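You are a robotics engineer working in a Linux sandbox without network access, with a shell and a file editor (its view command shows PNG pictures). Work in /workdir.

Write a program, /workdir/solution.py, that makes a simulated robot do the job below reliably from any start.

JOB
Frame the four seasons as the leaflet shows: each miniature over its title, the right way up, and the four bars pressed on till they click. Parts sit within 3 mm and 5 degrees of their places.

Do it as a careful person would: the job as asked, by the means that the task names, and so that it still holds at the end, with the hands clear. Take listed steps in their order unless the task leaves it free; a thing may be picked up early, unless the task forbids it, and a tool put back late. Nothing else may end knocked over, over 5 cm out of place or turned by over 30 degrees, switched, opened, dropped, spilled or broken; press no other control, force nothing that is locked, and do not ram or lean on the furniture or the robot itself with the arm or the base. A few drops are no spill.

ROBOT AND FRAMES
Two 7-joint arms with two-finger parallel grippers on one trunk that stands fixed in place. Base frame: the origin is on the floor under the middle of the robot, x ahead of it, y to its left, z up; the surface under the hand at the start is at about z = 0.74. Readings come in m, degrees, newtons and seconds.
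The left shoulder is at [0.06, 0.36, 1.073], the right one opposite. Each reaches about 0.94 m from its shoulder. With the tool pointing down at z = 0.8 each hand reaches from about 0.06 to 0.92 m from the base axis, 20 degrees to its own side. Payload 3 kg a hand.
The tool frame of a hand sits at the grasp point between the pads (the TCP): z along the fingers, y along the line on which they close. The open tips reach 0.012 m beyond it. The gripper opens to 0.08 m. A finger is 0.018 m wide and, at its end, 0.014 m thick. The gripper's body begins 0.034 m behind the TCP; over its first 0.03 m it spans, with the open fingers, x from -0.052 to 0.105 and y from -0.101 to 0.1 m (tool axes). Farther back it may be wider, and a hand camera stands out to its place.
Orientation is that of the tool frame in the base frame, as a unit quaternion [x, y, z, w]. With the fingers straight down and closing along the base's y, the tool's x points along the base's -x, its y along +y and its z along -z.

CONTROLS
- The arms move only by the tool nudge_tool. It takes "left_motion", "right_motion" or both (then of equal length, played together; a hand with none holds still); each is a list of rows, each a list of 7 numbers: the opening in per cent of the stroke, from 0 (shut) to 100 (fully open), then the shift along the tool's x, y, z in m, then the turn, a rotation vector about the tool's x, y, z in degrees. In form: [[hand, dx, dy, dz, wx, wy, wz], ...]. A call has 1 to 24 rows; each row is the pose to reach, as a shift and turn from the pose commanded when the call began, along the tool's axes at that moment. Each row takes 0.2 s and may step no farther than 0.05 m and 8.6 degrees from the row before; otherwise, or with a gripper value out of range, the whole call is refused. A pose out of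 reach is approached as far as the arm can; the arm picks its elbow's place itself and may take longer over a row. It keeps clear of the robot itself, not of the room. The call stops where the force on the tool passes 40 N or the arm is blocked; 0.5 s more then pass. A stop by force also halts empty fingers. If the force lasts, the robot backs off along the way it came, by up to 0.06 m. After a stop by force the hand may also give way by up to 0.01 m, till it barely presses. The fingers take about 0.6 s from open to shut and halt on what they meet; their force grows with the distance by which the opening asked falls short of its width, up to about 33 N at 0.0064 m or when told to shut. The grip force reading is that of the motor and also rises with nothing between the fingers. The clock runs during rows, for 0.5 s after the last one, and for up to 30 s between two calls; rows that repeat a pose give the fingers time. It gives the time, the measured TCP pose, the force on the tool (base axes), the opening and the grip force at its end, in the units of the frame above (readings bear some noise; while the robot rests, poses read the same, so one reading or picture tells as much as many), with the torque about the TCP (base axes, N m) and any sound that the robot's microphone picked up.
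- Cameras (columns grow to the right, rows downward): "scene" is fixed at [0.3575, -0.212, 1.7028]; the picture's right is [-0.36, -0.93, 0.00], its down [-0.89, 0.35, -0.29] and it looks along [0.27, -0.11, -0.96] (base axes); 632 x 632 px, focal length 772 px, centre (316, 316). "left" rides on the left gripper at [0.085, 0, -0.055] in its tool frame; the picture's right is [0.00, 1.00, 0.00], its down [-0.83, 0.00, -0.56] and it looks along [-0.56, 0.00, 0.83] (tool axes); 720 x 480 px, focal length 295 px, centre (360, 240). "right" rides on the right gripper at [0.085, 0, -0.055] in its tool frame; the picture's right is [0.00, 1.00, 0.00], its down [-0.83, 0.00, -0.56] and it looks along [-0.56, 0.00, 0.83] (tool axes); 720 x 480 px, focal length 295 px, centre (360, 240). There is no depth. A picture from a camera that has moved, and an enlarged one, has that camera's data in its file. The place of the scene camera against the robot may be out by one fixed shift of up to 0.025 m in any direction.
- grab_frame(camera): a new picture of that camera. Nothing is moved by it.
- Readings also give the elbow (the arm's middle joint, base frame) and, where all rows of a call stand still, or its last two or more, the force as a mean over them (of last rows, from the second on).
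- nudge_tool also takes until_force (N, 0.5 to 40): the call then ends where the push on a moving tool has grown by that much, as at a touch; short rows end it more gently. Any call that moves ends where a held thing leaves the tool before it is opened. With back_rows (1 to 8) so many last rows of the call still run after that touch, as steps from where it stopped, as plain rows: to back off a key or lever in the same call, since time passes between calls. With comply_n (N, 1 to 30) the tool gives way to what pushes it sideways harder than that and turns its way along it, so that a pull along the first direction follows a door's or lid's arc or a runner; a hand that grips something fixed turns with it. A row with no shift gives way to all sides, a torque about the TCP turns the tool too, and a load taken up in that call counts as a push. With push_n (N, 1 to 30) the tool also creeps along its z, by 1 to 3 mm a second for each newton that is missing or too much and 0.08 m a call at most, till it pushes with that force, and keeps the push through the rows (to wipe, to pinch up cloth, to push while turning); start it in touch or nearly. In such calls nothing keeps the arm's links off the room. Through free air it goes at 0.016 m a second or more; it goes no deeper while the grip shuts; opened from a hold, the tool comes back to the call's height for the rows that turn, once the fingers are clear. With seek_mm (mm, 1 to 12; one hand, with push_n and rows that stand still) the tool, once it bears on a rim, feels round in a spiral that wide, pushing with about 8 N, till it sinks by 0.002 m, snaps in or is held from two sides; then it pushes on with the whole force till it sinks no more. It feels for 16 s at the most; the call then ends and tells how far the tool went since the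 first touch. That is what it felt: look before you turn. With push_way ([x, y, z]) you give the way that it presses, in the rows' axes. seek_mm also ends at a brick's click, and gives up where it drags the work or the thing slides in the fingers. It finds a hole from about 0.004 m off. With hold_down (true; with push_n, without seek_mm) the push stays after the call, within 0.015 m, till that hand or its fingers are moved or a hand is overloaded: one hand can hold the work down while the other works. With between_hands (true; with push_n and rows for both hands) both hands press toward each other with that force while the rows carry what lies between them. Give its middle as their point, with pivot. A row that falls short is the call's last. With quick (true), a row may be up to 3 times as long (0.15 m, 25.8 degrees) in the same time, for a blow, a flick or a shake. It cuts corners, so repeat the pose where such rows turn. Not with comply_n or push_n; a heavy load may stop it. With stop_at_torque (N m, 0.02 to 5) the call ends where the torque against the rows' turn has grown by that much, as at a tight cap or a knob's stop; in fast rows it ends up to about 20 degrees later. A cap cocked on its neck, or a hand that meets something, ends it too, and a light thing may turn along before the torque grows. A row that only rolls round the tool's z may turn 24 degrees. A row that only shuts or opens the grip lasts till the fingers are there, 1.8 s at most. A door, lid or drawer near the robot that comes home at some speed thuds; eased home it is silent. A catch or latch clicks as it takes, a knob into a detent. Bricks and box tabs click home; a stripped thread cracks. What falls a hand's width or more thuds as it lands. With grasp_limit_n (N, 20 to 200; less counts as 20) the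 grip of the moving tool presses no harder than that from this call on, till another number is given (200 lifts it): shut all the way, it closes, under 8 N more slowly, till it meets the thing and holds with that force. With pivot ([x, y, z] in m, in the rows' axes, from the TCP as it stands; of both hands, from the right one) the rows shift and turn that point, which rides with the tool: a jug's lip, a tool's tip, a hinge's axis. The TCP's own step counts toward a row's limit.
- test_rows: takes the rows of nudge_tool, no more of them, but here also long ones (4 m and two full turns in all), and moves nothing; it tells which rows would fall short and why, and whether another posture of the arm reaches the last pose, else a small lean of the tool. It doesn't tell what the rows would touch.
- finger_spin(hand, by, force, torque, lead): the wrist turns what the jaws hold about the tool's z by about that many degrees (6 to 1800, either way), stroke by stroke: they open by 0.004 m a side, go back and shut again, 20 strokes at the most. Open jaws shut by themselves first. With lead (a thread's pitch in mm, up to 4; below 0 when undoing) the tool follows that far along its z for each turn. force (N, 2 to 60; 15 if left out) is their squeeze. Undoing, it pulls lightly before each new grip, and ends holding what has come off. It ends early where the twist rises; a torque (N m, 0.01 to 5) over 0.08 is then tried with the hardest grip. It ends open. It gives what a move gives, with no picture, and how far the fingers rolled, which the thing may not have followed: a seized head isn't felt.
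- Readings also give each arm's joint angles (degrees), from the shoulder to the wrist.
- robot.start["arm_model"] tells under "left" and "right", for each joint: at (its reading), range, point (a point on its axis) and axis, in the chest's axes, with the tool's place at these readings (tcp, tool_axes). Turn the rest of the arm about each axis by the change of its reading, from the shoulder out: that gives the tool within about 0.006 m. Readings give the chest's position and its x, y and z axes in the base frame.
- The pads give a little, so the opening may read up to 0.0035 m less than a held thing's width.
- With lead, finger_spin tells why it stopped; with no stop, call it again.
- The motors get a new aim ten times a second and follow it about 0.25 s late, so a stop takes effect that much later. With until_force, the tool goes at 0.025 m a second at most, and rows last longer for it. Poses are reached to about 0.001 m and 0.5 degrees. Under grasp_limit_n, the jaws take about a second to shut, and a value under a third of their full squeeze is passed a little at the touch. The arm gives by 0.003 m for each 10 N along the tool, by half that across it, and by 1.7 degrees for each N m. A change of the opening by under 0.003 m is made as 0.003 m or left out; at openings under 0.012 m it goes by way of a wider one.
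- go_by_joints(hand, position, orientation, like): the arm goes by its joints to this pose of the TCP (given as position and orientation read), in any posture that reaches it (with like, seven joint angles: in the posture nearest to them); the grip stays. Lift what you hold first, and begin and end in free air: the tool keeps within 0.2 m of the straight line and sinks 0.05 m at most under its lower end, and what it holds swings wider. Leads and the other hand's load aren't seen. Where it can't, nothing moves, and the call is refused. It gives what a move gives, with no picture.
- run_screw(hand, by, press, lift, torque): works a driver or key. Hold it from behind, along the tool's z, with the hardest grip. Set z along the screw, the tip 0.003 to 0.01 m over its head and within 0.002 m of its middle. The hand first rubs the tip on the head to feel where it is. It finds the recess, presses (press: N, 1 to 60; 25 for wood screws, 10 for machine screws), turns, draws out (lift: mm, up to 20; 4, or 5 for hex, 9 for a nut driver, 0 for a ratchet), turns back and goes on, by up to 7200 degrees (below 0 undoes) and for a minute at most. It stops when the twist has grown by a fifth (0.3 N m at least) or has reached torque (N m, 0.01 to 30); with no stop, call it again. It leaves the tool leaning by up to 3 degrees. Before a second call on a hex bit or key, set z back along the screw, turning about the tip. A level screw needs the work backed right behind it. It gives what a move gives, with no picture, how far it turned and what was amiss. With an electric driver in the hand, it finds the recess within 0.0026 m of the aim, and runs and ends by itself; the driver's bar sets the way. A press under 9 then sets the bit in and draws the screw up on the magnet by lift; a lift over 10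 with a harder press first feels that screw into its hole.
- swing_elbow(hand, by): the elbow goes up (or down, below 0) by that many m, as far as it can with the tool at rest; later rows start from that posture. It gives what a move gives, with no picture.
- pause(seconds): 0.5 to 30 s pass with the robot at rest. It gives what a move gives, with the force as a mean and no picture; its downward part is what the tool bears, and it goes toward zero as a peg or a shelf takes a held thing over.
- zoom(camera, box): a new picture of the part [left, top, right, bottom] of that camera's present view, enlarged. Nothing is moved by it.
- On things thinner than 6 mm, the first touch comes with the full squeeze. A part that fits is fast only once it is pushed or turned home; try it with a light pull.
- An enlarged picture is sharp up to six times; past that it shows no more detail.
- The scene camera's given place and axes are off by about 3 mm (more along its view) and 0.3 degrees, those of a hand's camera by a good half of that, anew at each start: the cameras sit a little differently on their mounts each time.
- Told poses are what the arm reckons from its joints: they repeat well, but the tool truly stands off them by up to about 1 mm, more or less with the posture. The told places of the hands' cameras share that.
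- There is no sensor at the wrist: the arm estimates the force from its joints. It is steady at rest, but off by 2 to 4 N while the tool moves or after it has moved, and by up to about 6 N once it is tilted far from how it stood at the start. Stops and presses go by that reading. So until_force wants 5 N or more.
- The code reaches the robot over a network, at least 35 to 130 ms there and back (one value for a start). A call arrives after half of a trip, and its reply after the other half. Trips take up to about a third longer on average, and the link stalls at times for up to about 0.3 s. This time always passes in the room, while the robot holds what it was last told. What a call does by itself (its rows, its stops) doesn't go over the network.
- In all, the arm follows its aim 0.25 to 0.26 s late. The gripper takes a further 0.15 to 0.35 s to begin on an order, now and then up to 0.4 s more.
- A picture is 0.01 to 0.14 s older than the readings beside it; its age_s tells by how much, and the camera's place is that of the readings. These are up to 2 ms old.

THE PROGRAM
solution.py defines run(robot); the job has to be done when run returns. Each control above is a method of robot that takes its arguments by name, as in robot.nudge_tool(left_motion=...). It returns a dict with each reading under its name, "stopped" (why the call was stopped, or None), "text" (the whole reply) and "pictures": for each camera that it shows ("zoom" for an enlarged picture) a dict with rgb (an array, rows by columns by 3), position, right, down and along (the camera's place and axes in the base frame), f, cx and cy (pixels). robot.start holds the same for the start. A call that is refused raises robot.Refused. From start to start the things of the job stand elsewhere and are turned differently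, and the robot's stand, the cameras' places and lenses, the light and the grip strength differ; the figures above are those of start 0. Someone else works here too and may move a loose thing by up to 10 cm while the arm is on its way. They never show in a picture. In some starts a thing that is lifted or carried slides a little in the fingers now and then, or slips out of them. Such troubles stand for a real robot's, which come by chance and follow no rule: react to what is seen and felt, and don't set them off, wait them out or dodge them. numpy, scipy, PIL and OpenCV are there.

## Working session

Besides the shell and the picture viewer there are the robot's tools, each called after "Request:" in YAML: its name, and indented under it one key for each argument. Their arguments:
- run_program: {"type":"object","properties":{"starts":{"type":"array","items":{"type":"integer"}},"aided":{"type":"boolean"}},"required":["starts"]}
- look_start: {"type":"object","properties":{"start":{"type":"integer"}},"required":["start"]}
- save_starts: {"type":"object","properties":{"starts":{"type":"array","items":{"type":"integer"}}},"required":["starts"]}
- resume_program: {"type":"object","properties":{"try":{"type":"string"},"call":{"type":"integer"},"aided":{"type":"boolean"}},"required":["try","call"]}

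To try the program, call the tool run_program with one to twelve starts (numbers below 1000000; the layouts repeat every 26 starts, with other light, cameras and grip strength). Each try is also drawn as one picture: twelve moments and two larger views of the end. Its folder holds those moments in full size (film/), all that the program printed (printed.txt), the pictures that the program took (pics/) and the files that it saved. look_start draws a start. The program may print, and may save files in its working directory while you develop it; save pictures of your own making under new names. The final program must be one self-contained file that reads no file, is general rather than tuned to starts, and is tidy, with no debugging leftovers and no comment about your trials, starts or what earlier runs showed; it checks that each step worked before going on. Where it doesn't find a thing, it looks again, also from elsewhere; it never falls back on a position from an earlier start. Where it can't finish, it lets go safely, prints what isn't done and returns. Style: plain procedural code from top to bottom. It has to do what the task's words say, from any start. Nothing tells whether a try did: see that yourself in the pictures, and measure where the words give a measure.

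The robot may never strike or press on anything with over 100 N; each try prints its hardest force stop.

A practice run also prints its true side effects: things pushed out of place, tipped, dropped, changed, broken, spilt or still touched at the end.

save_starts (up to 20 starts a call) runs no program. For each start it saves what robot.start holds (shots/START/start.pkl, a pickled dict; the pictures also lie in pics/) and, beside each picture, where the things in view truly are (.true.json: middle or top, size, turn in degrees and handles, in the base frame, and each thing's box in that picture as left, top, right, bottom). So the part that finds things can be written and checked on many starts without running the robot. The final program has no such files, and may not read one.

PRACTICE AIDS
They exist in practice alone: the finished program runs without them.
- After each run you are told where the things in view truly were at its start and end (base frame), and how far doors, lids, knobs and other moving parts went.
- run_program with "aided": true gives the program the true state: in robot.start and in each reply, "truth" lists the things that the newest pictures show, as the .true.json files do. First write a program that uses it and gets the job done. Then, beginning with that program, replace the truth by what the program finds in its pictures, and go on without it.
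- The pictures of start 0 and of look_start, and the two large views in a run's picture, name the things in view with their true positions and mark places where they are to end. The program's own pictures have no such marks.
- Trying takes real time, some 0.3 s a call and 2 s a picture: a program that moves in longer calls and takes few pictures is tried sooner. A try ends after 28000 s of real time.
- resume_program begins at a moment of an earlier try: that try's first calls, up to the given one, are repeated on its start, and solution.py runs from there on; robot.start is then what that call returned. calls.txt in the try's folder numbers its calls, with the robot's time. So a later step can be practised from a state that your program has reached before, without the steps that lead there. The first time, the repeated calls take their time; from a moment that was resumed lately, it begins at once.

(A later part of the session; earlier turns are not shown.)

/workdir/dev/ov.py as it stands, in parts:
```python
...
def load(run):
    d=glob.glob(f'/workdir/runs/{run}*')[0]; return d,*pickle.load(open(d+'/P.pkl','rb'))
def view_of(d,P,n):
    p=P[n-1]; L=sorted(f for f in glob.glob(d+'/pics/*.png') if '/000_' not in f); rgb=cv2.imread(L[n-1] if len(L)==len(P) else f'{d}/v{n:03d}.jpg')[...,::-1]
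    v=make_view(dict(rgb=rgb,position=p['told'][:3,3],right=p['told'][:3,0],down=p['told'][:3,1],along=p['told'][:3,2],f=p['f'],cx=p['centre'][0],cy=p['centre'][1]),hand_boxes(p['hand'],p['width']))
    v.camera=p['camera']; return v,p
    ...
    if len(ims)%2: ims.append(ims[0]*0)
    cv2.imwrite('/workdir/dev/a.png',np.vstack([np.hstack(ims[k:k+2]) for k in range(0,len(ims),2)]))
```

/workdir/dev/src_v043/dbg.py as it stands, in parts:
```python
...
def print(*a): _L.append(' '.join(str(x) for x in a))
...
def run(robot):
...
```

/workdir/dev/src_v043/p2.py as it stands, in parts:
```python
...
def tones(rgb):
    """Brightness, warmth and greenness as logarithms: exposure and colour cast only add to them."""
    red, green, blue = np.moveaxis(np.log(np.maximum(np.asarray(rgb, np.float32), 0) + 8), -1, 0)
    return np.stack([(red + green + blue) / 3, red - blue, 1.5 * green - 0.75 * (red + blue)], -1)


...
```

```bash
cd /workdir; grep -n "DROP\|^Look\|^next_move\|^pick" runs/044_start65/log.txt | cut -c1-120 | head -24;  grep -n "DROP\|^Look\|^next_move\|^pick" runs/044_start66/log.txt | cut -c1-120 | head -60; cat > dev/crop.py <<'E'
import sys,cv2,numpy as np,glob
ims=[]
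for a in sys.argv[1:]:
    run,n,*box=a.split(','); d=glob.glob(f'/workdir/runs/{run}*')[0]
    n=int(n); n=n if n>0 else len(glob.glob(d+'/v*.jpg'))+1+n
    im=cv2.imread(f'{d}/v{n:03d}.jpg')
    if box: x0,y0,x1,y1=map(int,box); im=im[y0:y1,x0:x1]
    k=min(720/im.shape[1],480/im.shape[0]); im=cv2.resize(im,None,fx=k,fy=k,interpolation=cv2.INTER_CUBIC)
    c=np.zeros((480,720,3),'u1'); c[:im.shape[0],:im.shape[1]]=im[:480,:720]; cv2.putText(c,f'{run[-2:]}:{n}',(5,25),0,.8,(255,255,255),2); ims.append(c)
if len(ims)%2: ims.append(ims[0]*0)
cv2.imwrite('/workdir/dev/a.png',np.vstack([np.hstack(ims[k:k+2]) for k in range(0,len(ims),2)]))
E
python dev/crop.py 044_start65,-4 044_start68,-5 044_start71,-5 044_start72,-5
```

```text
11:next_move [0.0s] seat 0 summer [90.  0.  0.] place None
15:pick [0.6s] summer w=0.0672 stance [  0.82  -0.29   0.77 175.78  -0.07   0.07] grip [ 0.19 -0.1  -0.49 -0.    0.08  0
17:DROP summer (0.690,-0.234,0.7855,-92) 0.0
18:Looking again: dropped the summer.
25:next_move [0.8s] seat 0 summer [ 0.  0. -5.] place (0.801,-0.344,0.7401,-74)
28:pick [0.6s] summer w=0.0475 stance [  0.7   -0.24   0.79 -74.5   -4.73   0.41] grip [ 0.67 -0.85 -0.42 -4.59  0.31  0
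34:next_move [0.0s] seat 0 summer [180.   0.   0.] place None
37:pick [0.5s] summer w=0.047 stance [  0.8   -0.34   0.77 105.77  -0.12   0.24] grip [-0.68 -0.12  0.43  0.15 -0.   -0.
51:next_move [3.3s] seat 1 spring [-78. -16.   0.] place (0.799,-0.404,0.7401,111)
55:pick [0.6s] spring w=0.0668 stance [   0.79   -0.47    0.77 -102.54  -16.6    -0.03] grip [ 0.44 -0.17 11.16  0.02  1
57:Looking again: a move was stopped: stopped in row 16 (right hand): the held thing left the tool; the commanded pose i
88:next_move TROUBLE no spring is in sight
89:Looking again: no spring is in sight.
119:next_move TROUBLE no spring is in sight
120:Looking again: no spring is in sight.
150:next_move TROUBLE no spring is in sight
151:Looking again: no spring is in sight.
180:next_move TROUBLE no spring is in sight
181:Looking again: no spring is in sight.
210:next_move TROUBLE no spring is in sight
211:Looking again: no spring is in sight.
243:next_move TROUBLE no spring is in sight
244:Looking again: no spring is in sight.
276:next_move TROUBLE no spring is in sight
11:next_move [1.3s] seat 0 summer [78. 32. -0.] place (0.605,-0.404,0.7404,-25)
16:pick [0.6s] summer w=0.067 stance [  0.89  -0.44   0.77 143.7   31.85   0.1 ] grip [ 6.3  -0.15  3.71  0.46  0.8  -0.
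22:next_move [0.0s] seat 0 summer [0. 0. 0.] place None
25:pick [0.5s] summer w=0.0472 stance [  0.6   -0.4    0.77 -24.81  -0.08  -0.24] grip [ 0.17 -0.09  0.24 -0.18  0.14  0
40:next_move [0.0s] seat 1 spring [180.   0.   0.] place None
44:pick [0.5s] spring w=0.0472 stance [ 0.8  -0.37  0.77 74.93  0.28 -0.09] grip [-0.71 -0.04  0.44 -0.01 -0.18 -0.03]
58:next_move [1.7s] seat 2 winter [-90. -16.   0.] place (0.803,-0.404,0.7404,10)
62:pick [0.6s] winter w=0.067 stance [  0.8   -0.47   0.77 -79.91 -16.47  -0.25] grip [-0.85 -0.16 -0.36 -0.27  0.21  0.
68:next_move [0.0s] seat 2 winter [0. 0. 0.] place None
71:pick [0.7s] winter w=0.0472 stance [ 0.8  -0.4   0.77 10.3   0.42 -0.21] grip [ 0.83  0.11 -0.27 -0.29  0.39 -0.14]
87:next_move [2.4s] seat 3 autumn [-168.  -16.    0.] place (0.678,-0.404,0.7404,109)
91:pick [0.7s] autumn w=0.0472 stance [   0.67   -0.47    0.77 -103.96  -15.93   -0.42] grip [ 7.38 -0.07 -2.33 -0.04 -0
96:next_move [0.0s] seat 3 autumn [0. 0. 0.] place None
100:pick [0.8s] autumn w=0.0472 stance [  0.68  -0.4    0.77 109.12  -0.05   0.08] grip [ 0.91  0.01 -0.66  0.06  0.12 -
114:next_move [0.0s] seat 5 long bar [180.   0.   0.] place None
117:pick [0.3s] long bar w=0.0172 stance [ 0.82 -0.23  0.78 94.44  0.05  0.06] grip [ 0.3  -0.02  0.97  0.03 -0.1  -0.12
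119:DROP long bar (0.719,-0.163,0.7837,-129) 0.0
120:Looking again: dropped the long bar.
128:next_move [0.0s] seat 5 fallen long bar [0. 0. 0.] place None
131:pick [0.2s] fallen long bar w=0.0232 stance [ 0.78 -0.18  0.78 84.65  0.16 -0.03] grip [ 0.01 -0.06  0.56  0.    0.1
132:DROP fallen long bar (0.577,-0.180,0.8685,89) 0.0
133:Looking again: dropped the fallen long bar.
141:next_move [0.5s] seat 5 long bar [  0.   0. -12.] place (0.823,-0.254,0.7404,96)
144:pick [0.3s] long bar w=0.0172 stance [  0.88  -0.24   0.78  95.64  -0.13 -12.04] grip [ 0.01  0.05 -1.42  0.06  0.03
152:next_move [0.0s] seat 5 long bar [0. 0. 0.] place None
155:pick [0.4s] long bar w=0.0172 stance [  0.82  -0.22   0.78 -84.58   0.34  -0.28] grip [-0.3  -0.11 -0.02 -0.04  0.05
157:DROP long bar (0.615,-0.138,0.8101,177) 0.0
158:Looking again: dropped the long bar.
190:next_move [0.5s] seat 1 long bar [0. 0. 0.] place (0.803,-0.104,0.7404,-42)
193:pick TROUBLE the fingers met something at the long bar
194:Looking again: the fingers met something at the long bar.
230:next_move TROUBLE no spring is in sight
231:Looking again: no spring is in sight.
267:next_move TROUBLE no spring is in sight
268:Looking again: no spring is in sight.
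281:next_move [0.5s] seat 1 long bar [0. 0. 0.] place (0.778,-0.134,0.7404,87)
283:pick TROUBLE the long bar is no longer where it was
284:Looking again: the long bar is no longer where it was.
297:next_move [0.5s] seat 1 long bar [0. 0. 0.] place (0.802,-0.104,0.7404,-48)
299:pick TROUBLE the long bar is no longer where it was
300:Looking again: the long bar is no longer where it was.
334:next_move [0.4s] seat 1 fallen long bar [0. 0. 0.] place (0.516,0.016,0.7404,87)
337:pick TROUBLE the fallen long bar is no longer where it was
338:Looking again: the fallen long bar is no longer where it was.
370:next_move TROUBLE no spring is in sight
371:Looking again: no spring is in sight.
408:next_move [0.9s] seat 1 fallen long bar [  0.   0. -21.] place (0.803,-0.104,0.7404,132)
411:pick [0.3s] fallen long bar w=0.0288 stance [  0.64  -0.11   0.78 132.42   7.42   8.8 ] grip [ 0.15  1.69 -7.29 -0.0
412:DROP fallen long bar (0.803,-0.105,0.8149,131) 0.0
413:Looking again: dropped the fallen long bar.
449:next_move [0.5s] seat 1 fallen long bar [ 0.  0. -6.] place (0.803,-0.104,0.7404,133)
452:pick [0.2s] fallen long bar w=0.0232 stance [  0.82  -0.1    0.77 132.94   0.05  -6.05] grip [ 0.01 -0.01 -1.    0. 
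489:next_move [0.0s] seat 1 fallen long bar [0. 0. 0.] place None
492:pick [0.2s] fallen long bar w=0.0232 stance [  0.8   -0.11   0.78 132.84  -0.07  -0.06] grip [-0.   -0.02  0.41  0. 
541:next_move TROUBLE no spring is in sight
542:Looking again: no spring is in sight.
579:next_move TROUBLE no spring is in sight
580:Looking again: no spring is in sight.
613:next_move TROUBLE no spring is in sight
614:Looking again: no spring is in sight.
```

View /workdir/dev/a.png

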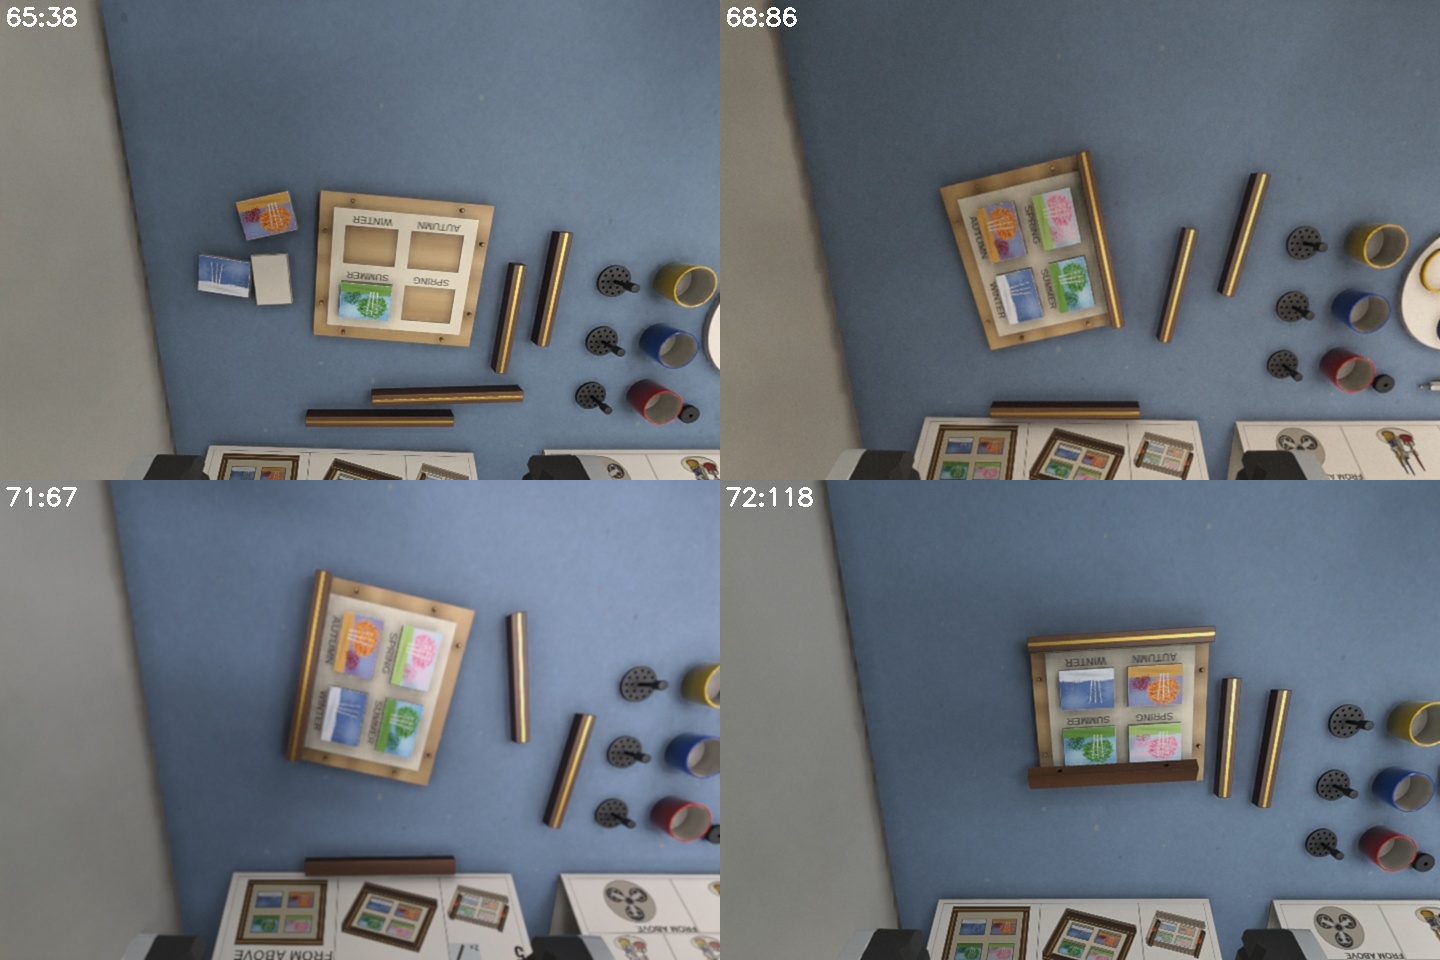

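```bash
cd /workdir; awk '/DROP/{f=1} f' runs/044_start69/log.txt | grep -v "left w\|seek_face\|ERR\|  grip\|LOW" | cut -c1-175 | tail -n +1 | head -120
```

```text
DROP long bar (0.545,-0.289,0.7862,-6) 0.0
Looking again: dropped the long bar.
@159 survey
  tuck [ 44  11 -32 145  12  26   7] -> [ 25   9 -15 145   5  26  12] room 0.109 -> 0.090 z 0.855
survey TROUBLE the backboard is not in sight
Looking again: the backboard is not in sight.
@167 survey
survey TROUBLE the backboard is not in sight
Looking again: the backboard is not in sight.
@174 survey
survey TROUBLE the backboard is not in sight
Looking again: the backboard is not in sight.
@181 survey
  tuck [ 31  20 -10  68   4 104   1] -> [ 45  22 -30  67  10 105  -3] room 0.132 -> 0.152 z 1.220
  tuck [  20   37   -6   94   -3   36 -154] -> [  42   42  -33   93   25   38 -171] room 0.130 -> 0.195 z 0.909
  bar triangulate pic54 q=0.90 d=[0.02 0.06 0.2  0.04 0.02 0.03]
inspect [3.1s] long bar found True sure True propped False (0.828,-0.188,0.7402,92) tilt 0.0 pic54
  bar triangulate pic55 q=0.89 d=[ 0.38  0.03 -0.47 -0.27  0.07 -0.02]
inspect [3.3s] long bar found True sure False propped True (0.559,-0.271,0.7585,-5) tilt 0.3 pic55
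survey [10.2s] board (0.555,-0.202,0.7402,-6) wall -0.534 side -0.478 foot 0.881 front 0.394 clutter 2203 lon(0.828,-0.188,0.7402,92) sho(0.617,0.024,0.7402,14) sho(0.596,-0.0
next_move [0.5s] seat 5 long bar [0. 0. 0.] place (0.549,-0.344,0.7402,-5)
  bar measure_loose pic56 q=0.90 d=[ 2.13 -0.73 -1.71  0.01 -0.82  0.08]
pick [0.4s] long bar w=0.0172 stance [ 0.56 -0.27  0.8  -5.05 -0.85 -0.54] grip [-0.03  0.   -1.04 -0.05  0.67  0.02]
DROP long bar (0.548,-0.344,0.7821,-5) 0.0
Looking again: dropped the long bar.
@214 survey
  tuck [ 74  37 -68 136  56  43 -31] -> [ 23  14 -20 140  11  27  -1] room 0.238 -> 0.091 z 0.852
  tuck [ 31  20 -11  68   4 104   1] -> [ 45  22 -30  67  10 105  -3] room 0.133 -> 0.153 z 1.220
  tuck [  17   39   -4   93   -4   34 -162] -> [  44   46  -37   91   33   39 -183] room 0.124 -> 0.206 z 0.895
  bar triangulate pic59 q=0.95 d=[ 0.01 -0.02  0.3  -0.07  0.04  0.01]
inspect [2.6s] long bar found True sure True propped False (0.828,-0.188,0.7402,-88) tilt 0.0 pic59
  bar sight_fallen_bars pic59 q=0.66 d=[ 0.38  0.27  0.09  0.03 -0.   -0.7 ]
  tuck [  42   47  -35   90   33   38 -187] -> [  42   47  -35   90   33   38 -187] room 0.202 -> 0.202 z 0.890
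  tuck [  76   31  -65  129   40   44 -110] -> [ 33  14 -22 131   6  37 -87] room 0.219 -> 0.110 z 0.895
  bar triangulate pic60 q=0.95 d=[ 0.08 -0.33 -0.82  0.15  0.06 -0.04]
inspect [1.7s] fallen long bar found True sure False propped True (0.557,-0.275,0.7591,173) tilt 0.2 pic60
survey [9.9s] board (0.555,-0.202,0.7402,-6) wall -0.534 side -0.478 foot 0.881 front 0.393 clutter 2189 lon(0.828,-0.188,0.7402,-88) sho(0.595,-0.038,0.7402,5) sho(0.617,0.02
next_move [0.8s] seat 5 fallen long bar [  0.   0. -21.] place (0.548,-0.344,0.7402,173)
  tuck [ 34  10 -23 136   7  35 -78] -> [ 24  10 -14 136   4  35 -76] room 0.101 -> 0.091 z 0.896
  tuck [  -4   13   10  138   38   30 -202] -> [  22   14  -17  137   47   34 -208] room 0.060 -> 0.092 z 0.863
  bar measure_loose pic61 q=0.89 d=[ 7.79 -0.78 -0.44  0.02  1.78 -0.57]
pick [0.3s] fallen long bar w=0.0236 stance [  0.55  -0.28   0.79 172.73   1.66 -20.68] grip [-0.11  0.03  2.68  0.   -1.58 -0.12]
  tuck [ -31   25   37  141   22   14 -192] -> [  -5   21   14  138   46   21 -208] room -0.005 -> 0.058 z 0.809
  tuck [  -4   20   12  138   42   20 -205] -> [   4   20    4  138   46   22 -208] room 0.061 -> 0.076 z 0.809
  t=508.4 row 9 (right hand): the force on the tool changed by as much as  [] F=[-0.4, -1.3, 0.4] w=0.0236
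@284 survey
  bar sight_fallen_bars pic64 q=0.94 d=[ 1.26  0.88  0.04  0.02 -0.   -0.92]
  bar triangulate pic65 q=1.00 d=[-0.05 -0.07 -0.22  0.04 -0.05  0.02]
inspect [2.3s] fallen long bar found True sure False propped False (0.557,-0.346,0.7402,173) tilt 0.0 pic65
survey [8.5s] board (0.555,-0.202,0.7402,-6) wall -0.534 side -0.474 foot 0.880 front 0.344 clutter 1761 lon(0.828,-0.188,0.7402,-88) sho(0.617,0.024,0.7402,14) sho(0.596,-0.0
next_move [0.0s] seat 5 fallen long bar [0. 0. 0.] place None
  bar measure_loose pic66 q=0.97 d=[0.28 0.42 0.54 0.   0.11 0.02]
pick [0.2s] fallen long bar w=0.0232 stance [  0.56  -0.35   0.78 172.92  -0.03  -0.14] grip [ 0.01  0.14  0.4  -0.    0.26 -0.03]
DROP fallen long bar (0.482,-0.186,0.9045,93) 0.0
Looking again: dropped the fallen long bar.
@305 survey
  face check_windows pic68 q=0.62 d=[0.05 0.1  0.06 0.05 0.04 0.  ]
survey [5.7s] board (0.555,-0.202,0.7402,-6) wall -0.534 side -0.476 foot 0.881 front 0.346 clutter 2018 lon(0.829,-0.188,0.7402,92) sho(0.618,0.024,0.7402,14) sho(0.596,-0.03
next_move [0.6s] seat 5 long bar [ 0.  0. -9.] place (0.801,-0.194,0.7402,92)
  bar measure_loose pic69 q=0.99 d=[ 2.46 -0.44 -0.77  0.05 -0.09 -0.01]
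pick [0.3s] long bar w=0.0172 stance [ 0.83 -0.19  0.78 92.57 -0.03 -9.03] grip [-0.   -0.04 -0.3  -0.02  0.07 -0.31]
  tuck [ 15  58  -3  69   2  46 -80] -> [ 33  63 -31  67  33  51 -94] room 0.129 -> 0.186 z 0.810
  t=609.0 row 9 (right hand): the force on the tool changed by as much as  [] F=[0.8, -0.6, 1.9] w=0.0172
@332 survey
  face check_windows pic72 q=0.63 d=[ 0.03  0.11 -0.19 -0.02  0.02 -0.1 ]
survey [5.9s] board (0.555,-0.202,0.7402,-6) wall -0.534 side -0.474 foot 0.881 front 0.344 clutter 2070 lon(0.801,-0.196,0.7402,-88) sho(0.596,-0.038,0.7402,5) sho(0.618,0.02
next_move [0.0s] seat 5 long bar [180.   0.   0.] place None
  bar measure_loose pic73 q=0.93 d=[-0.28  0.43 -0.    0.    0.13 -0.03]
pick [0.3s] long bar w=0.0172 stance [ 0.8  -0.23  0.78 92.12 -0.02  0.27] grip [ 0.11  0.07 -0.32 -0.01 -0.26  0.03]
@344 insert
DROP long bar (0.707,-0.223,0.7835,-59) 0.0
Looking again: dropped the long bar.
@350 survey
  bar triangulate pic76 q=1.00 d=[ 0.05 -0.01  0.05 -0.02  0.05  0.01]
inspect [3.2s] long bar found True sure True propped False (0.755,-0.206,0.7402,-74) tilt 0.0 pic76
  face check_windows pic76 q=0.64 d=[ 0.09  0.1   0.01 -0.04 -0.06  0.06]
survey [8.7s] board (0.555,-0.202,0.7402,-6) wall -0.534 side -0.474 foot 0.881 front 0.344 clutter 2067 lon(0.755,-0.206,0.7402,-74) sho(0.596,-0.038,0.7402,5) sho(0.618,0.02
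next_move [0.0s] seat 5 long bar [0. 0. 0.] place None
  bar measure_loose pic77 q=0.95 d=[-0.58  0.09 -0.17  0.    0.06 -0.05]
pick [0.4s] long bar w=0.0172 stance [  0.75  -0.17   0.78 -74.05   0.14  -0.11] grip [ 0.    0.01 -0.03 -0.09  0.03  0.04]
@366 insert
  fit fit_board pic79 q=0.66 d=[ 0.3   0.23  0.16 -0.07 -0.06 -0.24]
  fit fit_board pic81 q=0.66 d=[-0.05 -0.11  0.12 -0.    0.01 -0.09]
! t 712.2 follow follow stopped in row 6 (right hand): the force on the tool passed its limit  []
  t=712.2 row 6 (right hand): the force on the tool passed its limit at 42 [] F=[-2.2, -1.9, 5.9] w=0.0172
Looking again: a move was stopped: stopped in row 6 (right hand): the force on the tool passed its limit at 42 N (the readings are from after the stop); the commanded pose is 
  t=724.0 row 9 (right hand): the force on the tool changed by as much as  [] F=[1.5, 0.0, 0.3] w=0.0172
@381 survey
  tuck [ 69  29 -68 142  48  36 -32] -> [ 11   9 -15 146   4  25  -1] room 0.190 -> 0.063 z 0.853
  face check_windows pic84 q=0.62 d=[ 0.21  0.43  0.01 -0.07  0.02 -0.06]
survey [4.3s] board (0.556,-0.202,0.7402,-6) wall -0.534 side -0.472 foot 0.881 front 0.666 clutter 1064 sho(0.618,0.024,0.7402,14) sho(0.596,-0.038,0.7402,5)
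next_move TROUBLE no long bar is in sight
Looking again: no long bar is in sight.
@392 survey
  face check_windows pic85 q=0.64 d=[ 0.28  0.47  0.16  0.02 -0.08 -0.04]
survey [3.7s] board (0.556,-0.202,0.7402,-6) wall -0.534 side -0.474 foot 0.881 front 0.666 clutter 1119 sho(0.618,0.024,0.7402,14) sho(0.596,-0.038,0.7402,5)
next_move TROUBLE no long bar is in sight
Looking again: no long bar is in sight.
@399 survey
  face check_windows pic86 q=0.63 d=[ 0.26  0.19 -0.09 -0.02 -0.03  0.03]
survey [5.2s] board (0.555,-0.202,0.7402,-6) wall -0.534 side -0.478 foot 0.881 front 0.393 clutter 4094 sho(0.617,0.024,0.7402,14) sho(0.596,-0.038,0.7402,5)
next_move TROUBLE no long bar is in sight
Looking again: no long bar is in sight.
@406 survey
  tuck [ 23  26  -1  52   1 114   3] -> [ 41  29 -30  51  14 115  -4] room 0.135 -> 0.160 z 1.259
  face check_windows pic87 q=0.62 d=[ 0.24  0.16 -0.03  0.04  0.04  0.22]
survey [5.0s] board (0.555,-0.202,0.7402,-6) wall -0.534 side -0.478 foot 0.881 front 0.394 clutter 4093 sho(0.617,0.024,0.7402,14) sho(0.596,-0.038,0.7402,5)
next_move TROUBLE no long bar is in sight
Looking again: no long bar is in sight.
@421 survey
  tuck [ 40  29 -30  50  14 115  -3] -> [ 40  30 -30  50  14 116  -4] room 0.159 -> 0.160 z 1.260
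  bar sight_bars pic88 q=0.00 d=[-0.   -0.37 -0.    0.    0.   -0.72]
  tuck [ 49  -3 -31  95   3 102  19] -> [ 32  -3 -14  95   4 102  18] room 0.063 -> 0.068 z 1.241
  bar triangulate pic89 q=1.00 d=[ 2.07 -0.01 -0.5  -0.18 -0.02 -0.01]
inspect [3.3s] long bar found True sure True propped False (0.549,-0.404,0.7402,-7) tilt 0.0 pic89
  bar triangulate pic90 q=0.00 d=[-0.    0.09 -0.   -0.01  0.    0.  ]
inspect [2.9s] long bar found False sure False propped False (0.872,-0.183,0.7402,-90) tilt 0.0 pic90
  face check_windows pic90 q=0.65 d=[0.33 0.22 0.09 0.04 0.08 0.02]
survey [12.0s] board (0.555,-0.202,0.7402,-6) wall -0.534 side -0.534 foot 0.881 front 0.286 clutter 1946 lon(0.549,-0.404,0.7402,-7) sho(0.596,-0.038,0.7402,5) sho(0.617,0.02
next_move [0.0s] seat 5 long bar [0. 0. 0.] place None
```

```bash
cd /workdir; f() { grep -v "left w\|seek_face\|ERR\|  grip\|LOW\|tuck\|^@\|TROUBLE\|^  bar sight\|^  bar tri\|^  fit sight" $1 | sed -E 's/board .* clutter [0-9]+//; s/ \[[0-9.]+s\]//' | cut -c1-150; }; echo == 72; f runs/044_start72/log.txt | awk '/DROP/{f=1} f' | head -62; echo == 64;  f runs/044_start64/log.txt | awk '/would not go/{f=1} f' | head -22
```

```text
== 72
DROP long bar (0.576,-0.198,0.7841,-86) 0.0
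Looking again: dropped the long bar.
inspect long bar found True sure True propped False (0.828,-0.203,0.7400,86) tilt 0.0 pic56
inspect fallen long bar found False sure False propped False (0.684,-0.206,0.7400,92) tilt 0.0 pic57
inspect fallen long bar found False sure False propped False (0.616,0.196,0.7400,90) tilt 0.0 pic58
survey  lon(0.828,-0.203,0.7400,86) sho(0.651,0.015,0.7400,-2) sho(0.637,-0.046,0.7400,2)
next_move seat 5 long bar [  0.   0. -12.] place (0.724,-0.372,0.7400,-4)
  bar measure_loose pic59 q=0.99 d=[ 2.93 -1.77 -1.    0.08 -0.08 -0.06]
  t=504.7 row 2 (right hand): the held thing left the tool; the commanded  [] F=[-0.4, 1.0, 0.2] w=0.0179
pick long bar w=0.0175 stance [  0.83  -0.2    0.78  86.03   0.13 -12.11] grip [ 0.03 -0.15 -1.68  0.04 -0.28  0.05]
DROP long bar (0.724,-0.371,0.7590,-4) 0.0
Looking again: dropped the long bar.
Looking again: the backboard is not in sight.
Looking again: the backboard is not in sight.
inspect long bar found True sure True propped False (0.721,-0.369,0.7400,-3) tilt 0.0 pic64
inspect fallen long bar found True sure False propped True (0.678,-0.199,0.7532,92) tilt 9.7 pic65
survey  lon(0.721,-0.369,0.7400,-3) sho(0.637,-0.046,0.7400,2) sho(0.651,0.014,0.7400,-2) fal(0.678,-0.199,0.7532,92)
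next_move seat 5 long bar [180.   0.   0.] place None
  bar measure_loose pic66 q=0.93 d=[ 1.3  -0.56 -0.48  0.01 -0.07 -0.06]
pick long bar w=0.0172 stance [  0.76  -0.37   0.78 176.34   0.12  -0.15] grip [-0.31 -0.18  0.4   0.14  0.28 -0.42]
DROP long bar (0.629,-0.290,0.7828,-39) 0.0
Looking again: dropped the long bar.
inspect long bar found True sure False propped True (0.677,-0.336,0.7471,-16) tilt 3.5 pic69
inspect fallen long bar found False sure False propped False (0.684,-0.210,0.7400,90) tilt 0.0 pic70
survey  sho(0.651,0.015,0.7400,-2) sho(0.637,-0.046,0.7400,2) lon(0.677,-0.336,0.7471,-16)
next_move seat 5 long bar [0. 0. 0.] place (0.669,-0.372,0.7400,-16)
  bar measure_loose pic71 q=0.82 d=[ 3.63 -0.15  1.23  0.13  1.17  0.08]
  t=664.9 row 6 (right hand): the force on the tool changed by as much as  [] F=[2.4, 1.2, 1.4] w=0.0281
Looking again: the fingers met something at the long bar.
inspect long bar found True sure False propped True (0.678,-0.336,0.7473,-16) tilt 3.4 pic73
inspect fallen long bar found False sure False propped False (0.690,-0.198,0.7400,90) tilt 0.0 pic74
inspect upturned long bar found False sure False propped False (0.264,-0.100,0.7400,90) tilt 0.0 pic75
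inspect fallen long bar found False sure False propped False (0.273,-0.420,0.7400,86) tilt 0.0 pic75
survey  sho(0.637,-0.046,0.7400,2) sho(0.650,0.015,0.7400,-2) lon(0.678,-0.336,0.7473,-16)
next_move seat 5 long bar [0. 0. 0.] place (0.689,-0.372,0.7400,-16)
  bar measure_loose pic76 q=0.82 d=[ 3.37 -0.42  0.55  0.14  1.18  0.02]
  t=729.6 row 6 (right hand): the force on the tool changed by as much as  [] F=[-0.9, -0.9, 0.8] w=0.0281
Looking again: the fingers met something at the long bar.
inspect long bar found True sure False propped True (0.678,-0.336,0.7478,-16) tilt 3.4 pic78
inspect fallen long bar found True sure False propped True (0.683,-0.196,0.7595,93) tilt 18.0 pic79
survey  sho(0.635,-0.046,0.7400,2) sho(0.651,0.014,0.7400,-2) lon(0.678,-0.336,0.7478,-16) fal(0.683,-0.196,0.7595,93)
next_move seat 5 long bar [0. 0. 0.] place (0.689,-0.372,0.7400,-16)
  bar measure_loose pic80 q=0.81 d=[ 2.97 -0.2  -1.36  0.21  0.66  0.05]
pick long bar w=0.0175 stance [  0.72  -0.35   0.78 -16.24   3.72   0.35] grip [-0.   -0.04 -0.4   0.13  0.31  0.14]
DROP long bar (0.687,-0.363,0.7876,-16) 0.0
Looking again: dropped the long bar.
inspect fallen long bar found True sure False propped False (0.671,-0.359,0.7400,170) tilt 0.0 pic83
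inspect fallen long bar found False sure False propped False (0.684,-0.198,0.7400,94) tilt 0.0 pic84
survey  sho(0.651,0.015,0.7400,-2) sho(0.636,-0.046,0.7400,2) fal(0.671,-0.359,0.7400,170)
next_move seat 5 fallen long bar [0. 0. 0.] place None
  bar measure_loose pic85 q=0.85 d=[ 0.53  0.83 -0.1  -0.    0.2   0.2 ]
pick fallen long bar w=0.0234 stance [  0.67  -0.36   0.77 170.39   0.15   0.27] grip [ 0.02 -0.09  0.41  0.    0.59  0.19]
  bar measure_loose pic88 q=0.00 d=[-0.32  0.36  1.75  0.   -0.34  0.07]
  bar measure_loose pic89 q=0.87 d=[-0.01 -0.54  2.03  0.01 -0.71 -0.16]
  t=937.1 row 9 (right hand): the force on the tool changed by as much as  [] F=[0.8, -0.8, 1.1] w=0.0172
inspect fallen long bar found False sure False propped False (0.685,-0.200,0.7400,94) tilt 0.0 pic93
inspect fallen long bar found False sure False propped False (0.616,0.196,0.7400,90) tilt 0.0 pic94
survey  lon(0.450,-0.102,0.7400,90) sho(0.636,-0.046,0.7400,2) sho(0.651,0.014,0.7400,-2)
next_move seat 5 long bar [180.   0.   0.] place None
  bar measure_loose pic95 q=0.95 d=[-0.15  1.08  0.7   0.01  0.01 -0.12]
pick long bar w=0.0172 stance [ 0.45 -0.13  0.78 89.86  0.11  0.25] grip [ 0.29 -0.13  1.22 -0.01 -0.29  0.02]
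  fit fit_board pic97 q=0.71 d=[ 0.33  0.68  0.08 -0.06  0.    0.28]
== 64
Looking again: the short bar would not go into its seat.
  t=762.8 row 8 (right hand): the force on the tool changed by as much as  [] F=[0.6, -1.2, 2.6] w=0.0173
inspect short bar found False sure False propped False (0.528,-0.116,0.7404,41) tilt 0.0 pic103
inspect fallen short bar found False sure False propped False (0.520,-0.096,0.7404,41) tilt 0.0 pic104
  face check_windows pic104 q=0.61 d=[ 0.49 -0.36 -0.21  0.01 -0.09 -0.05]
survey  
Looking again: no short bar is in sight.
inspect short bar found False sure False propped False (0.529,-0.115,0.7404,41) tilt 0.0 pic106
inspect fallen short bar found False sure False propped False (0.520,-0.096,0.7404,41) tilt 0.0 pic107
  face check_windows pic107 q=0.60 d=[ 0.47 -0.42 -0.15 -0.02  0.04  0.03]
survey  
Looking again: no short bar is in sight.
inspect short bar found True sure True propped False (0.421,-0.074,0.7404,85) tilt 0.0 pic109
inspect fallen short bar found True sure False propped True (0.524,-0.110,0.7676,34) tilt 16.2 pic110
survey  sho(0.421,-0.074,0.7404,85) fal(0.524,-0.110,0.7676,34)
next_move seat 6 fallen short bar [0. 0. 0.] place (0.545,0.016,0.7404,34)
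  bar measure_loose pic111 q=0.59 d=[ 1.36 -0.82  3.15 -0.   -3.69  0.08]
  t=857.2 row 2 (right hand): the held thing left the tool; the commanded  [] F=[-1.1, -1.9, 1.2] w=0.0239
pick fallen short bar w=0.0232 stance [  0.55  -0.09   0.82  34.35 -19.9   -0.  ] grip [ 1.76  0.06 -0.82  0.17  4.11  0.25]
DROP fallen short bar (0.545,0.016,0.8052,34) 0.0
Looking again: dropped the fallen short bar.
inspect fallen short bar found True sure False propped False (0.540,-0.009,0.7404,36) tilt 0.0 pic114
```

```bash
cd /workdir; grep -n "pic[0-9]*" runs/044_start66/log.txt | sed -n '1,400p' | grep "check_windows\|inspect\|measure_loose" | awk -F: '$1>157 && $1<760' | cut -c1-135 | head -50; python dev/crop.py 044_start69,68 044_start69,84 044_start66,66 044_start66,95
```

```text
162:inspect [3.5s] long bar found True sure False propped True (0.650,-0.103,0.7587,-42) tilt 3.2 pic74
163:  face check_windows pic74 q=0.57 d=[-0.67 -0.29 -0.11 -0.06  0.06  0.28]
191:  bar measure_loose pic75 q=0.56 d=[-0.2   0.77 -9.63 -0.01 -6.54 -0.11]
200:inspect [1.7s] fallen long bar found False sure False propped False (0.648,-0.103,0.7405,135) tilt 0.1 pic77
202:inspect [2.7s] fallen long bar found False sure False propped False (0.619,-0.174,0.7405,110) tilt 0.0 pic78
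203:  face check_windows pic78 q=0.54 d=[-0.51 -0.41  0.12  0.07 -0.01  0.17]
237:inspect [2.7s] fallen long bar found False sure False propped False (0.648,-0.103,0.7405,135) tilt 0.1 pic80
239:inspect [2.8s] fallen long bar found False sure False propped False (0.619,-0.174,0.7406,110) tilt 0.0 pic81
240:  face check_windows pic81 q=0.55 d=[-0.52 -0.5   0.1  -0.04  0.03  0.04]
272:inspect [2.7s] long bar found True sure False propped True (0.658,-0.104,0.7528,-48) tilt 7.2 pic83
276:inspect [2.0s] fallen long bar found False sure False propped False (0.619,-0.186,0.7404,108) tilt 0.0 pic84
278:inspect [1.9s] fallen long bar found False sure False propped False (0.638,-0.113,0.7404,132) tilt 0.0 pic85
279:  face check_windows pic85 q=0.68 d=[-0.49 -0.01  0.15 -0.08 -0.04  0.19]
282:  bar measure_loose pic86 q=0.40 d=[ 16.56   1.1  -13.7   -0.01  -1.65  -0.08]
288:inspect [2.7s] long bar found True sure False propped True (0.658,-0.104,0.7529,-48) tilt 7.3 pic88
292:inspect [2.1s] fallen long bar found False sure False propped False (0.619,-0.186,0.7404,108) tilt 0.0 pic89
294:inspect [2.2s] upturned long bar found False sure False propped False (0.638,-0.113,0.7404,132) tilt 0.0 pic90
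295:  face check_windows pic90 q=0.68 d=[-0.65  0.04 -0.12 -0.09  0.08  0.28]
298:  bar measure_loose pic91 q=0.00 d=[-2.58  0.88 -3.95 -0.    2.53  0.14]
306:inspect [1.9s] fallen long bar found True sure False propped True (0.637,-0.108,0.7677,132) tilt 8.0 pic93
307:  face check_windows pic93 q=0.82 d=[ 0.14 -0.18 -0.16  0.09 -0.09  0.13]
336:  bar measure_loose pic94 q=0.43 d=[35.56 -6.16 -9.05  0.02  7.86 -1.33]
342:inspect [2.0s] fallen long bar found False sure False propped False (0.648,-0.103,0.7405,135) tilt 0.0 pic96
343:  face check_windows pic96 q=0.81 d=[-0.01 -0.15 -0.34  0.06  0.01  0.05]
378:inspect [2.0s] fallen long bar found True sure False propped True (0.642,-0.118,0.7533,132) tilt 30.7 pic98
380:inspect [1.9s] fallen long bar found False sure False propped False (0.620,-0.174,0.7406,110) tilt 0.0 pic99
381:  face check_windows pic99 q=0.59 d=[-0.65 -0.34  0.08  0.02 -0.02  0.1 ]
409:  bar measure_loose pic100 q=0.58 d=[ 5.18 -3.21 -3.27  0.07  0.39 -0.01]
418:inspect [1.7s] fallen long bar found True sure False propped False (0.818,-0.096,0.7404,133) tilt 0.0 pic103
420:inspect [2.0s] fallen long bar found False sure False propped False (0.619,-0.171,0.7406,123) tilt 0.0 pic104
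421:  face check_windows pic104 q=0.51 d=[-0.76 -0.53 -0.04  0.11 -0.02 -0.13]
422:  face check_windows pic104 q=0.82 d=[-0.38 -0.37 -0.25  0.05 -0.02  0.58]
450:  bar measure_loose pic105 q=0.95 d=[-2.    0.51 -0.43  0.   -0.06  0.15]
458:inspect [1.7s] fallen long bar found True sure False propped False (0.802,-0.102,0.7404,133) tilt 0.0 pic109
460:inspect [1.9s] fallen long bar found False sure False propped False (0.619,-0.171,0.7405,123) tilt 0.0 pic110
461:  face check_windows pic110 q=0.51 d=[-0.73 -0.56 -0.03 -0.08  0.    0.01]
462:  face check_windows pic110 q=0.83 d=[-0.33 -0.4  -0.2  -0.03  0.06  0.38]
490:  bar measure_loose pic111 q=0.99 d=[-3.85  0.65  0.35 -0.   -0.1   0.11]
501:  bar measure_loose pic114 q=0.88 d=[ 1.66  0.3   1.44 -0.01 -0.89  0.17]
512:inspect [2.2s] fallen long bar found False sure False propped False (0.618,-0.170,0.7405,123) tilt 0.0 pic118
513:  face check_windows pic118 q=0.52 d=[-0.67 -0.49 -0.1   0.11  0.    0.13]
514:  face check_windows pic118 q=0.82 d=[-0.31 -0.41 -0.17  0.07 -0.    0.22]
545:inspect [2.3s] long bar found True sure True propped False (0.453,-0.105,0.7404,90) tilt 0.0 pic120
550:inspect [2.0s] fallen long bar found False sure False propped False (0.618,-0.170,0.7405,123) tilt 0.0 pic121
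551:  face check_windows pic121 q=0.51 d=[-0.56 -0.52  0.16  0.02 -0.01  0.14]
552:  face check_windows pic121 q=0.83 d=[-0.28 -0.32  0.    0.07 -0.05  0.5 ]
584:inspect [1.9s] fallen long bar found False sure False propped False (0.616,-0.171,0.7404,122) tilt 0.0 pic123
585:  face check_windows pic123 q=0.52 d=[-0.57 -0.59 -0.05 -0.02 -0.04  0.06]
586:  face check_windows pic123 q=0.83 d=[-0.18 -0.54 -0.1   0.04 -0.01  0.42]
618:inspect [2.0s] fallen long bar found True sure False propped True (0.613,-0.175,0.7648,120) tilt 12.2 pic125
```

View /workdir/dev/a.png

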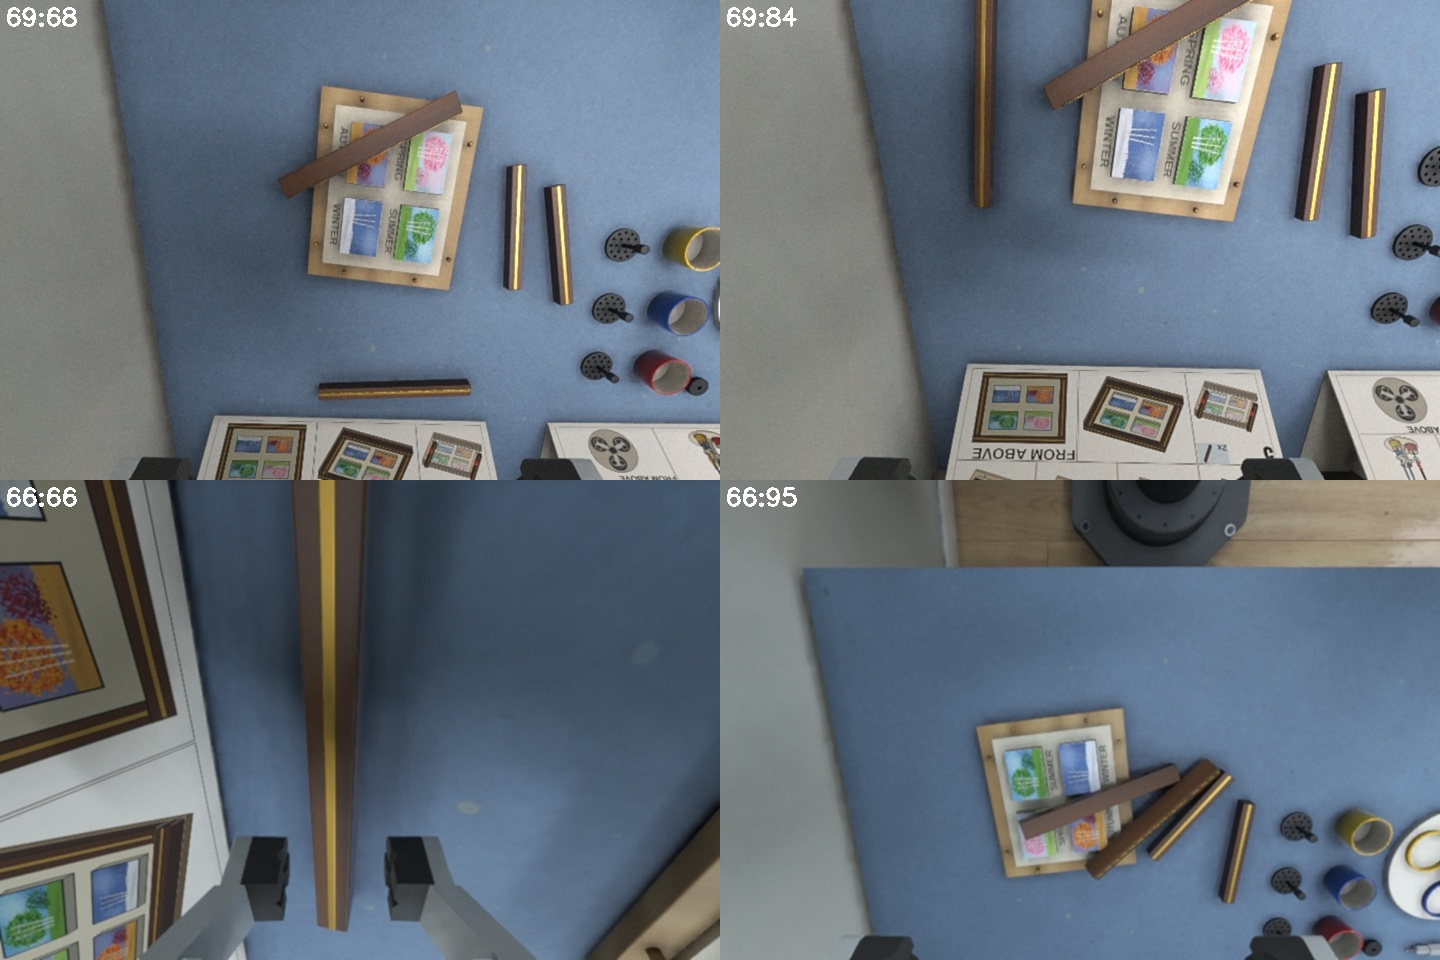

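```bash
cd /workdir; python - <<'E'
import glob,re,numpy as np
for f in sorted(glob.glob('runs/03[78]*/log.txt')+glob.glob('runs/04[014]*/log.txt')):
    L=open(f).read().split('\n')
    for i,l in enumerate(L):
        m=re.match(r'  grip (.*) pic(\d+) edge q=(\S+) w=(\S+) d=\[(.*)\]',l)
        if m:
            d=np.array(m[5].split(),float)
            if abs(d[2])>3 or abs(d[4])>4:
                nxt=next((x for x in L[i+1:] if x.startswith(('Looking','SEATED','@')) and 'insert' not in x),'')
                prev=next((x for x in L[i::-1] if x.startswith('next_move')),'')
                print(f.split('/')[1],m[1],m[2],m[3],d.round(0).tolist(),'AT PICK' if L[i+1].startswith('pick') else '',re.sub(r'.*seat \d ','',prev)[:44],'->',nxt[:50].replace('Looking again: a move was stopped: stopped in','DROP'))
E
```

```text
038_start29 summer 10 1.00 [8.0, 0.0, 5.0, -1.0, -0.0, 2.0] AT PICK summer [24. 32. -0.] place (0.526,-0.404,0.7 -> @53 survey
038_start31 long bar 67 0.84 [0.0, -0.0, -4.0, 0.0, 1.0, 0.0] AT PICK long bar [  0.   0. -21.] place (0.724,-0.40 -> @247 survey
038_start35 autumn 49 0.72 [0.0, -0.0, 7.0, -0.0, -1.0, -0.0]  autumn [180.   0.   0.] place None -> SEATED [ 0.01  0.3   0.33 -0.04  0.39  0.05]
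038_start39 long bar 56 0.83 [0.0, -0.0, -3.0, -0.0, -1.0, 0.0] AT PICK long bar [  0.   0. -15.] place (0.824,-0.37 -> @188 survey
040_start40 summer 18 0.89 [5.0, -0.0, 3.0, 1.0, -0.0, -2.0] AT PICK summer [78. 32. -0.] place (0.590,-0.402,0.7 -> @113 survey
040_start40 short bar 105 0.96 [0.0, 0.0, 3.0, 0.0, -0.0, -0.0]  short bar [180.   0.   0.] place None -> SEATED [-0.15  0.04  1.1   0.03  1.13 -0.21]
040_start45 autumn 57 0.80 [0.0, -0.0, 6.0, -0.0, -1.0, -0.0]  autumn [0. 0. 0.] place None -> SEATED [ 0.34  0.28 -0.16  0.04 -0.14  0.12]
040_start45 long bar 66 0.93 [-1.0, -0.0, 2.0, 0.0, 5.0, -0.0]  long bar [180.   0.   0.] place None -> SEATED [ 0.08  0.15 -0.3   0.01  0.07  0.01]
040_start49 autumn 51 0.73 [0.0, 0.0, 5.0, 0.0, -1.0, 0.0]  autumn [0. 0. 0.] place None -> SEATED [ 0.49 -0.   -0.12  0.13  0.08 -0.4 ]
040_start51 summer 12 0.74 [-1.0, -0.0, 2.0, -0.0, 5.0, -0.0]  summer [180.   0.   0.] place None -> SEATED [-0.14  0.05  0.06  0.2  -0.1  -0.11]
040_start51 autumn 53 0.80 [0.0, 0.0, 5.0, 0.0, -1.0, 0.0]  autumn [180.   0.   0.] place None -> SEATED [-0.26  0.31  0.25  0.14 -0.07 -0.1 ]
041_start55 summer 10 1.00 [14.0, -0.0, 8.0, 1.0, -0.0, -1.0] AT PICK summer [24. 32. -0.] place (0.524,-0.406,0.7 -> @38 survey
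041_start55 winter 38 0.82 [0.0, 0.0, 6.0, -0.0, -0.0, -0.0]  winter [0. 0. 0.] place None -> SEATED [ 0.39 -0.48  0.12  0.07  0.09  0.1 ]
041_start56 summer 13 0.85 [0.0, -0.0, 8.0, -0.0, 0.0, -0.0] AT PICK summer [0. 0. 0.] place None -> SEATED [ 0.41  0.02  0.4   0.04  0.31 -0.31]
041_start56 winter 39 0.53 [0.0, 0.0, 5.0, 0.0, 0.0, 0.0]  winter [0. 0. 0.] place None -> SEATED [-0.48  0.4   1.11  0.32  1.06  0.13]
041_start57 long bar 73 0.90 [-0.0, 0.0, 1.0, 0.0, 5.0, -0.0]  long bar [180.   0.   0.] place None -> SEATED [-0.5   0.22  1.73 -0.01  0.77  0.07]
041_start62 spring 25 0.79 [0.0, 0.0, 4.0, 0.0, -1.0, 0.0]  spring [180.   0.   0.] place None -> SEATED [-0.04 -0.03  0.53  0.03 -0.21  0.14]
044_start64 short bar 91 0.95 [2.0, 0.0, -1.0, 0.0, -12.0, -0.0]  short bar [0. 0. 0.] place None -> Looking again: the short bar would not go into its
044_start64 fallen short bar 112 0.96 [2.0, 0.0, -1.0, 0.0, 4.0, 0.0] AT PICK fallen short bar [0. 0. 0.] place (0.545,0.0 -> Looking again: dropped the fallen short bar.
044_start64 short bar 133 0.88 [0.0, 0.0, 5.0, 0.0, 2.0, 0.0]  fallen short bar [180.   0.   0.] place None -> @580 survey
044_start65 spring 27 0.89 [0.0, -0.0, 11.0, 0.0, 2.0, 0.0] AT PICK spring [-78. -16.   0.] place (0.799,-0.404, -> DROP row 
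044_start66 summer 10 0.88 [6.0, -0.0, 4.0, 0.0, 1.0, -1.0] AT PICK summer [78. 32. -0.] place (0.605,-0.404,0.7 -> @47 survey
044_start66 fallen long bar 101 0.85 [0.0, 2.0, -7.0, -0.0, 0.0, -1.0] AT PICK fallen long bar [  0.   0. -21.] place (0.80 -> Looking again: dropped the fallen long bar.
044_start69 long bar 83 0.99 [0.0, -0.0, -3.0, -0.0, 0.0, 0.0]  long bar [0. 0. 0.] place None -> @381 survey
```

```bash
cd /workdir; cat > dev/t8.py <<'E'
exec(open('/workdir/dev/ov.py').read().split("\nif __name__")[0])
def brownness(rgb):
    colour = tones(cv2.GaussianBlur(rgb, (0, 0), 1))
    table = np.median(colour[colour[..., 1] < np.quantile(colour[..., 1], 0.2)], axis=0)
    brightness, warmth, greenness = np.moveaxis(colour - table, -1, 0)
    return brightness, warmth, greenness
if __name__=='__main__':
    ims=[]
    for a in sys.argv[1:]:
        run,n=a.split(','); d,P,F=load(run); v,p=view_of(d,P,int(n))
        b,w,g=brownness(v.rgb)
        m=np.dstack([(b<.3)*90+((b<.3)&(w>.3)&(g<.04))*165,((b<.3)&(w>.3)&(g<.04))*255,(w>.3)*90+((b<.3)&(w>.3)&(g<.04))*165])
        ims.append(np.hstack([cv2.resize(x.clip(0,255).astype('u1'),None,fx=.66,fy=.66,interpolation=cv2.INTER_AREA) for x in (v.rgb[...,::-1],m,np.dstack([128+g*400]*3))]))
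    cv2.imwrite('/workdir/dev/a.png',np.vstack(ims))
E
python dev/t8.py 044_start69,68 044_start66,121 044_start72,57 044_start64,104
```

```text
(no output)
```

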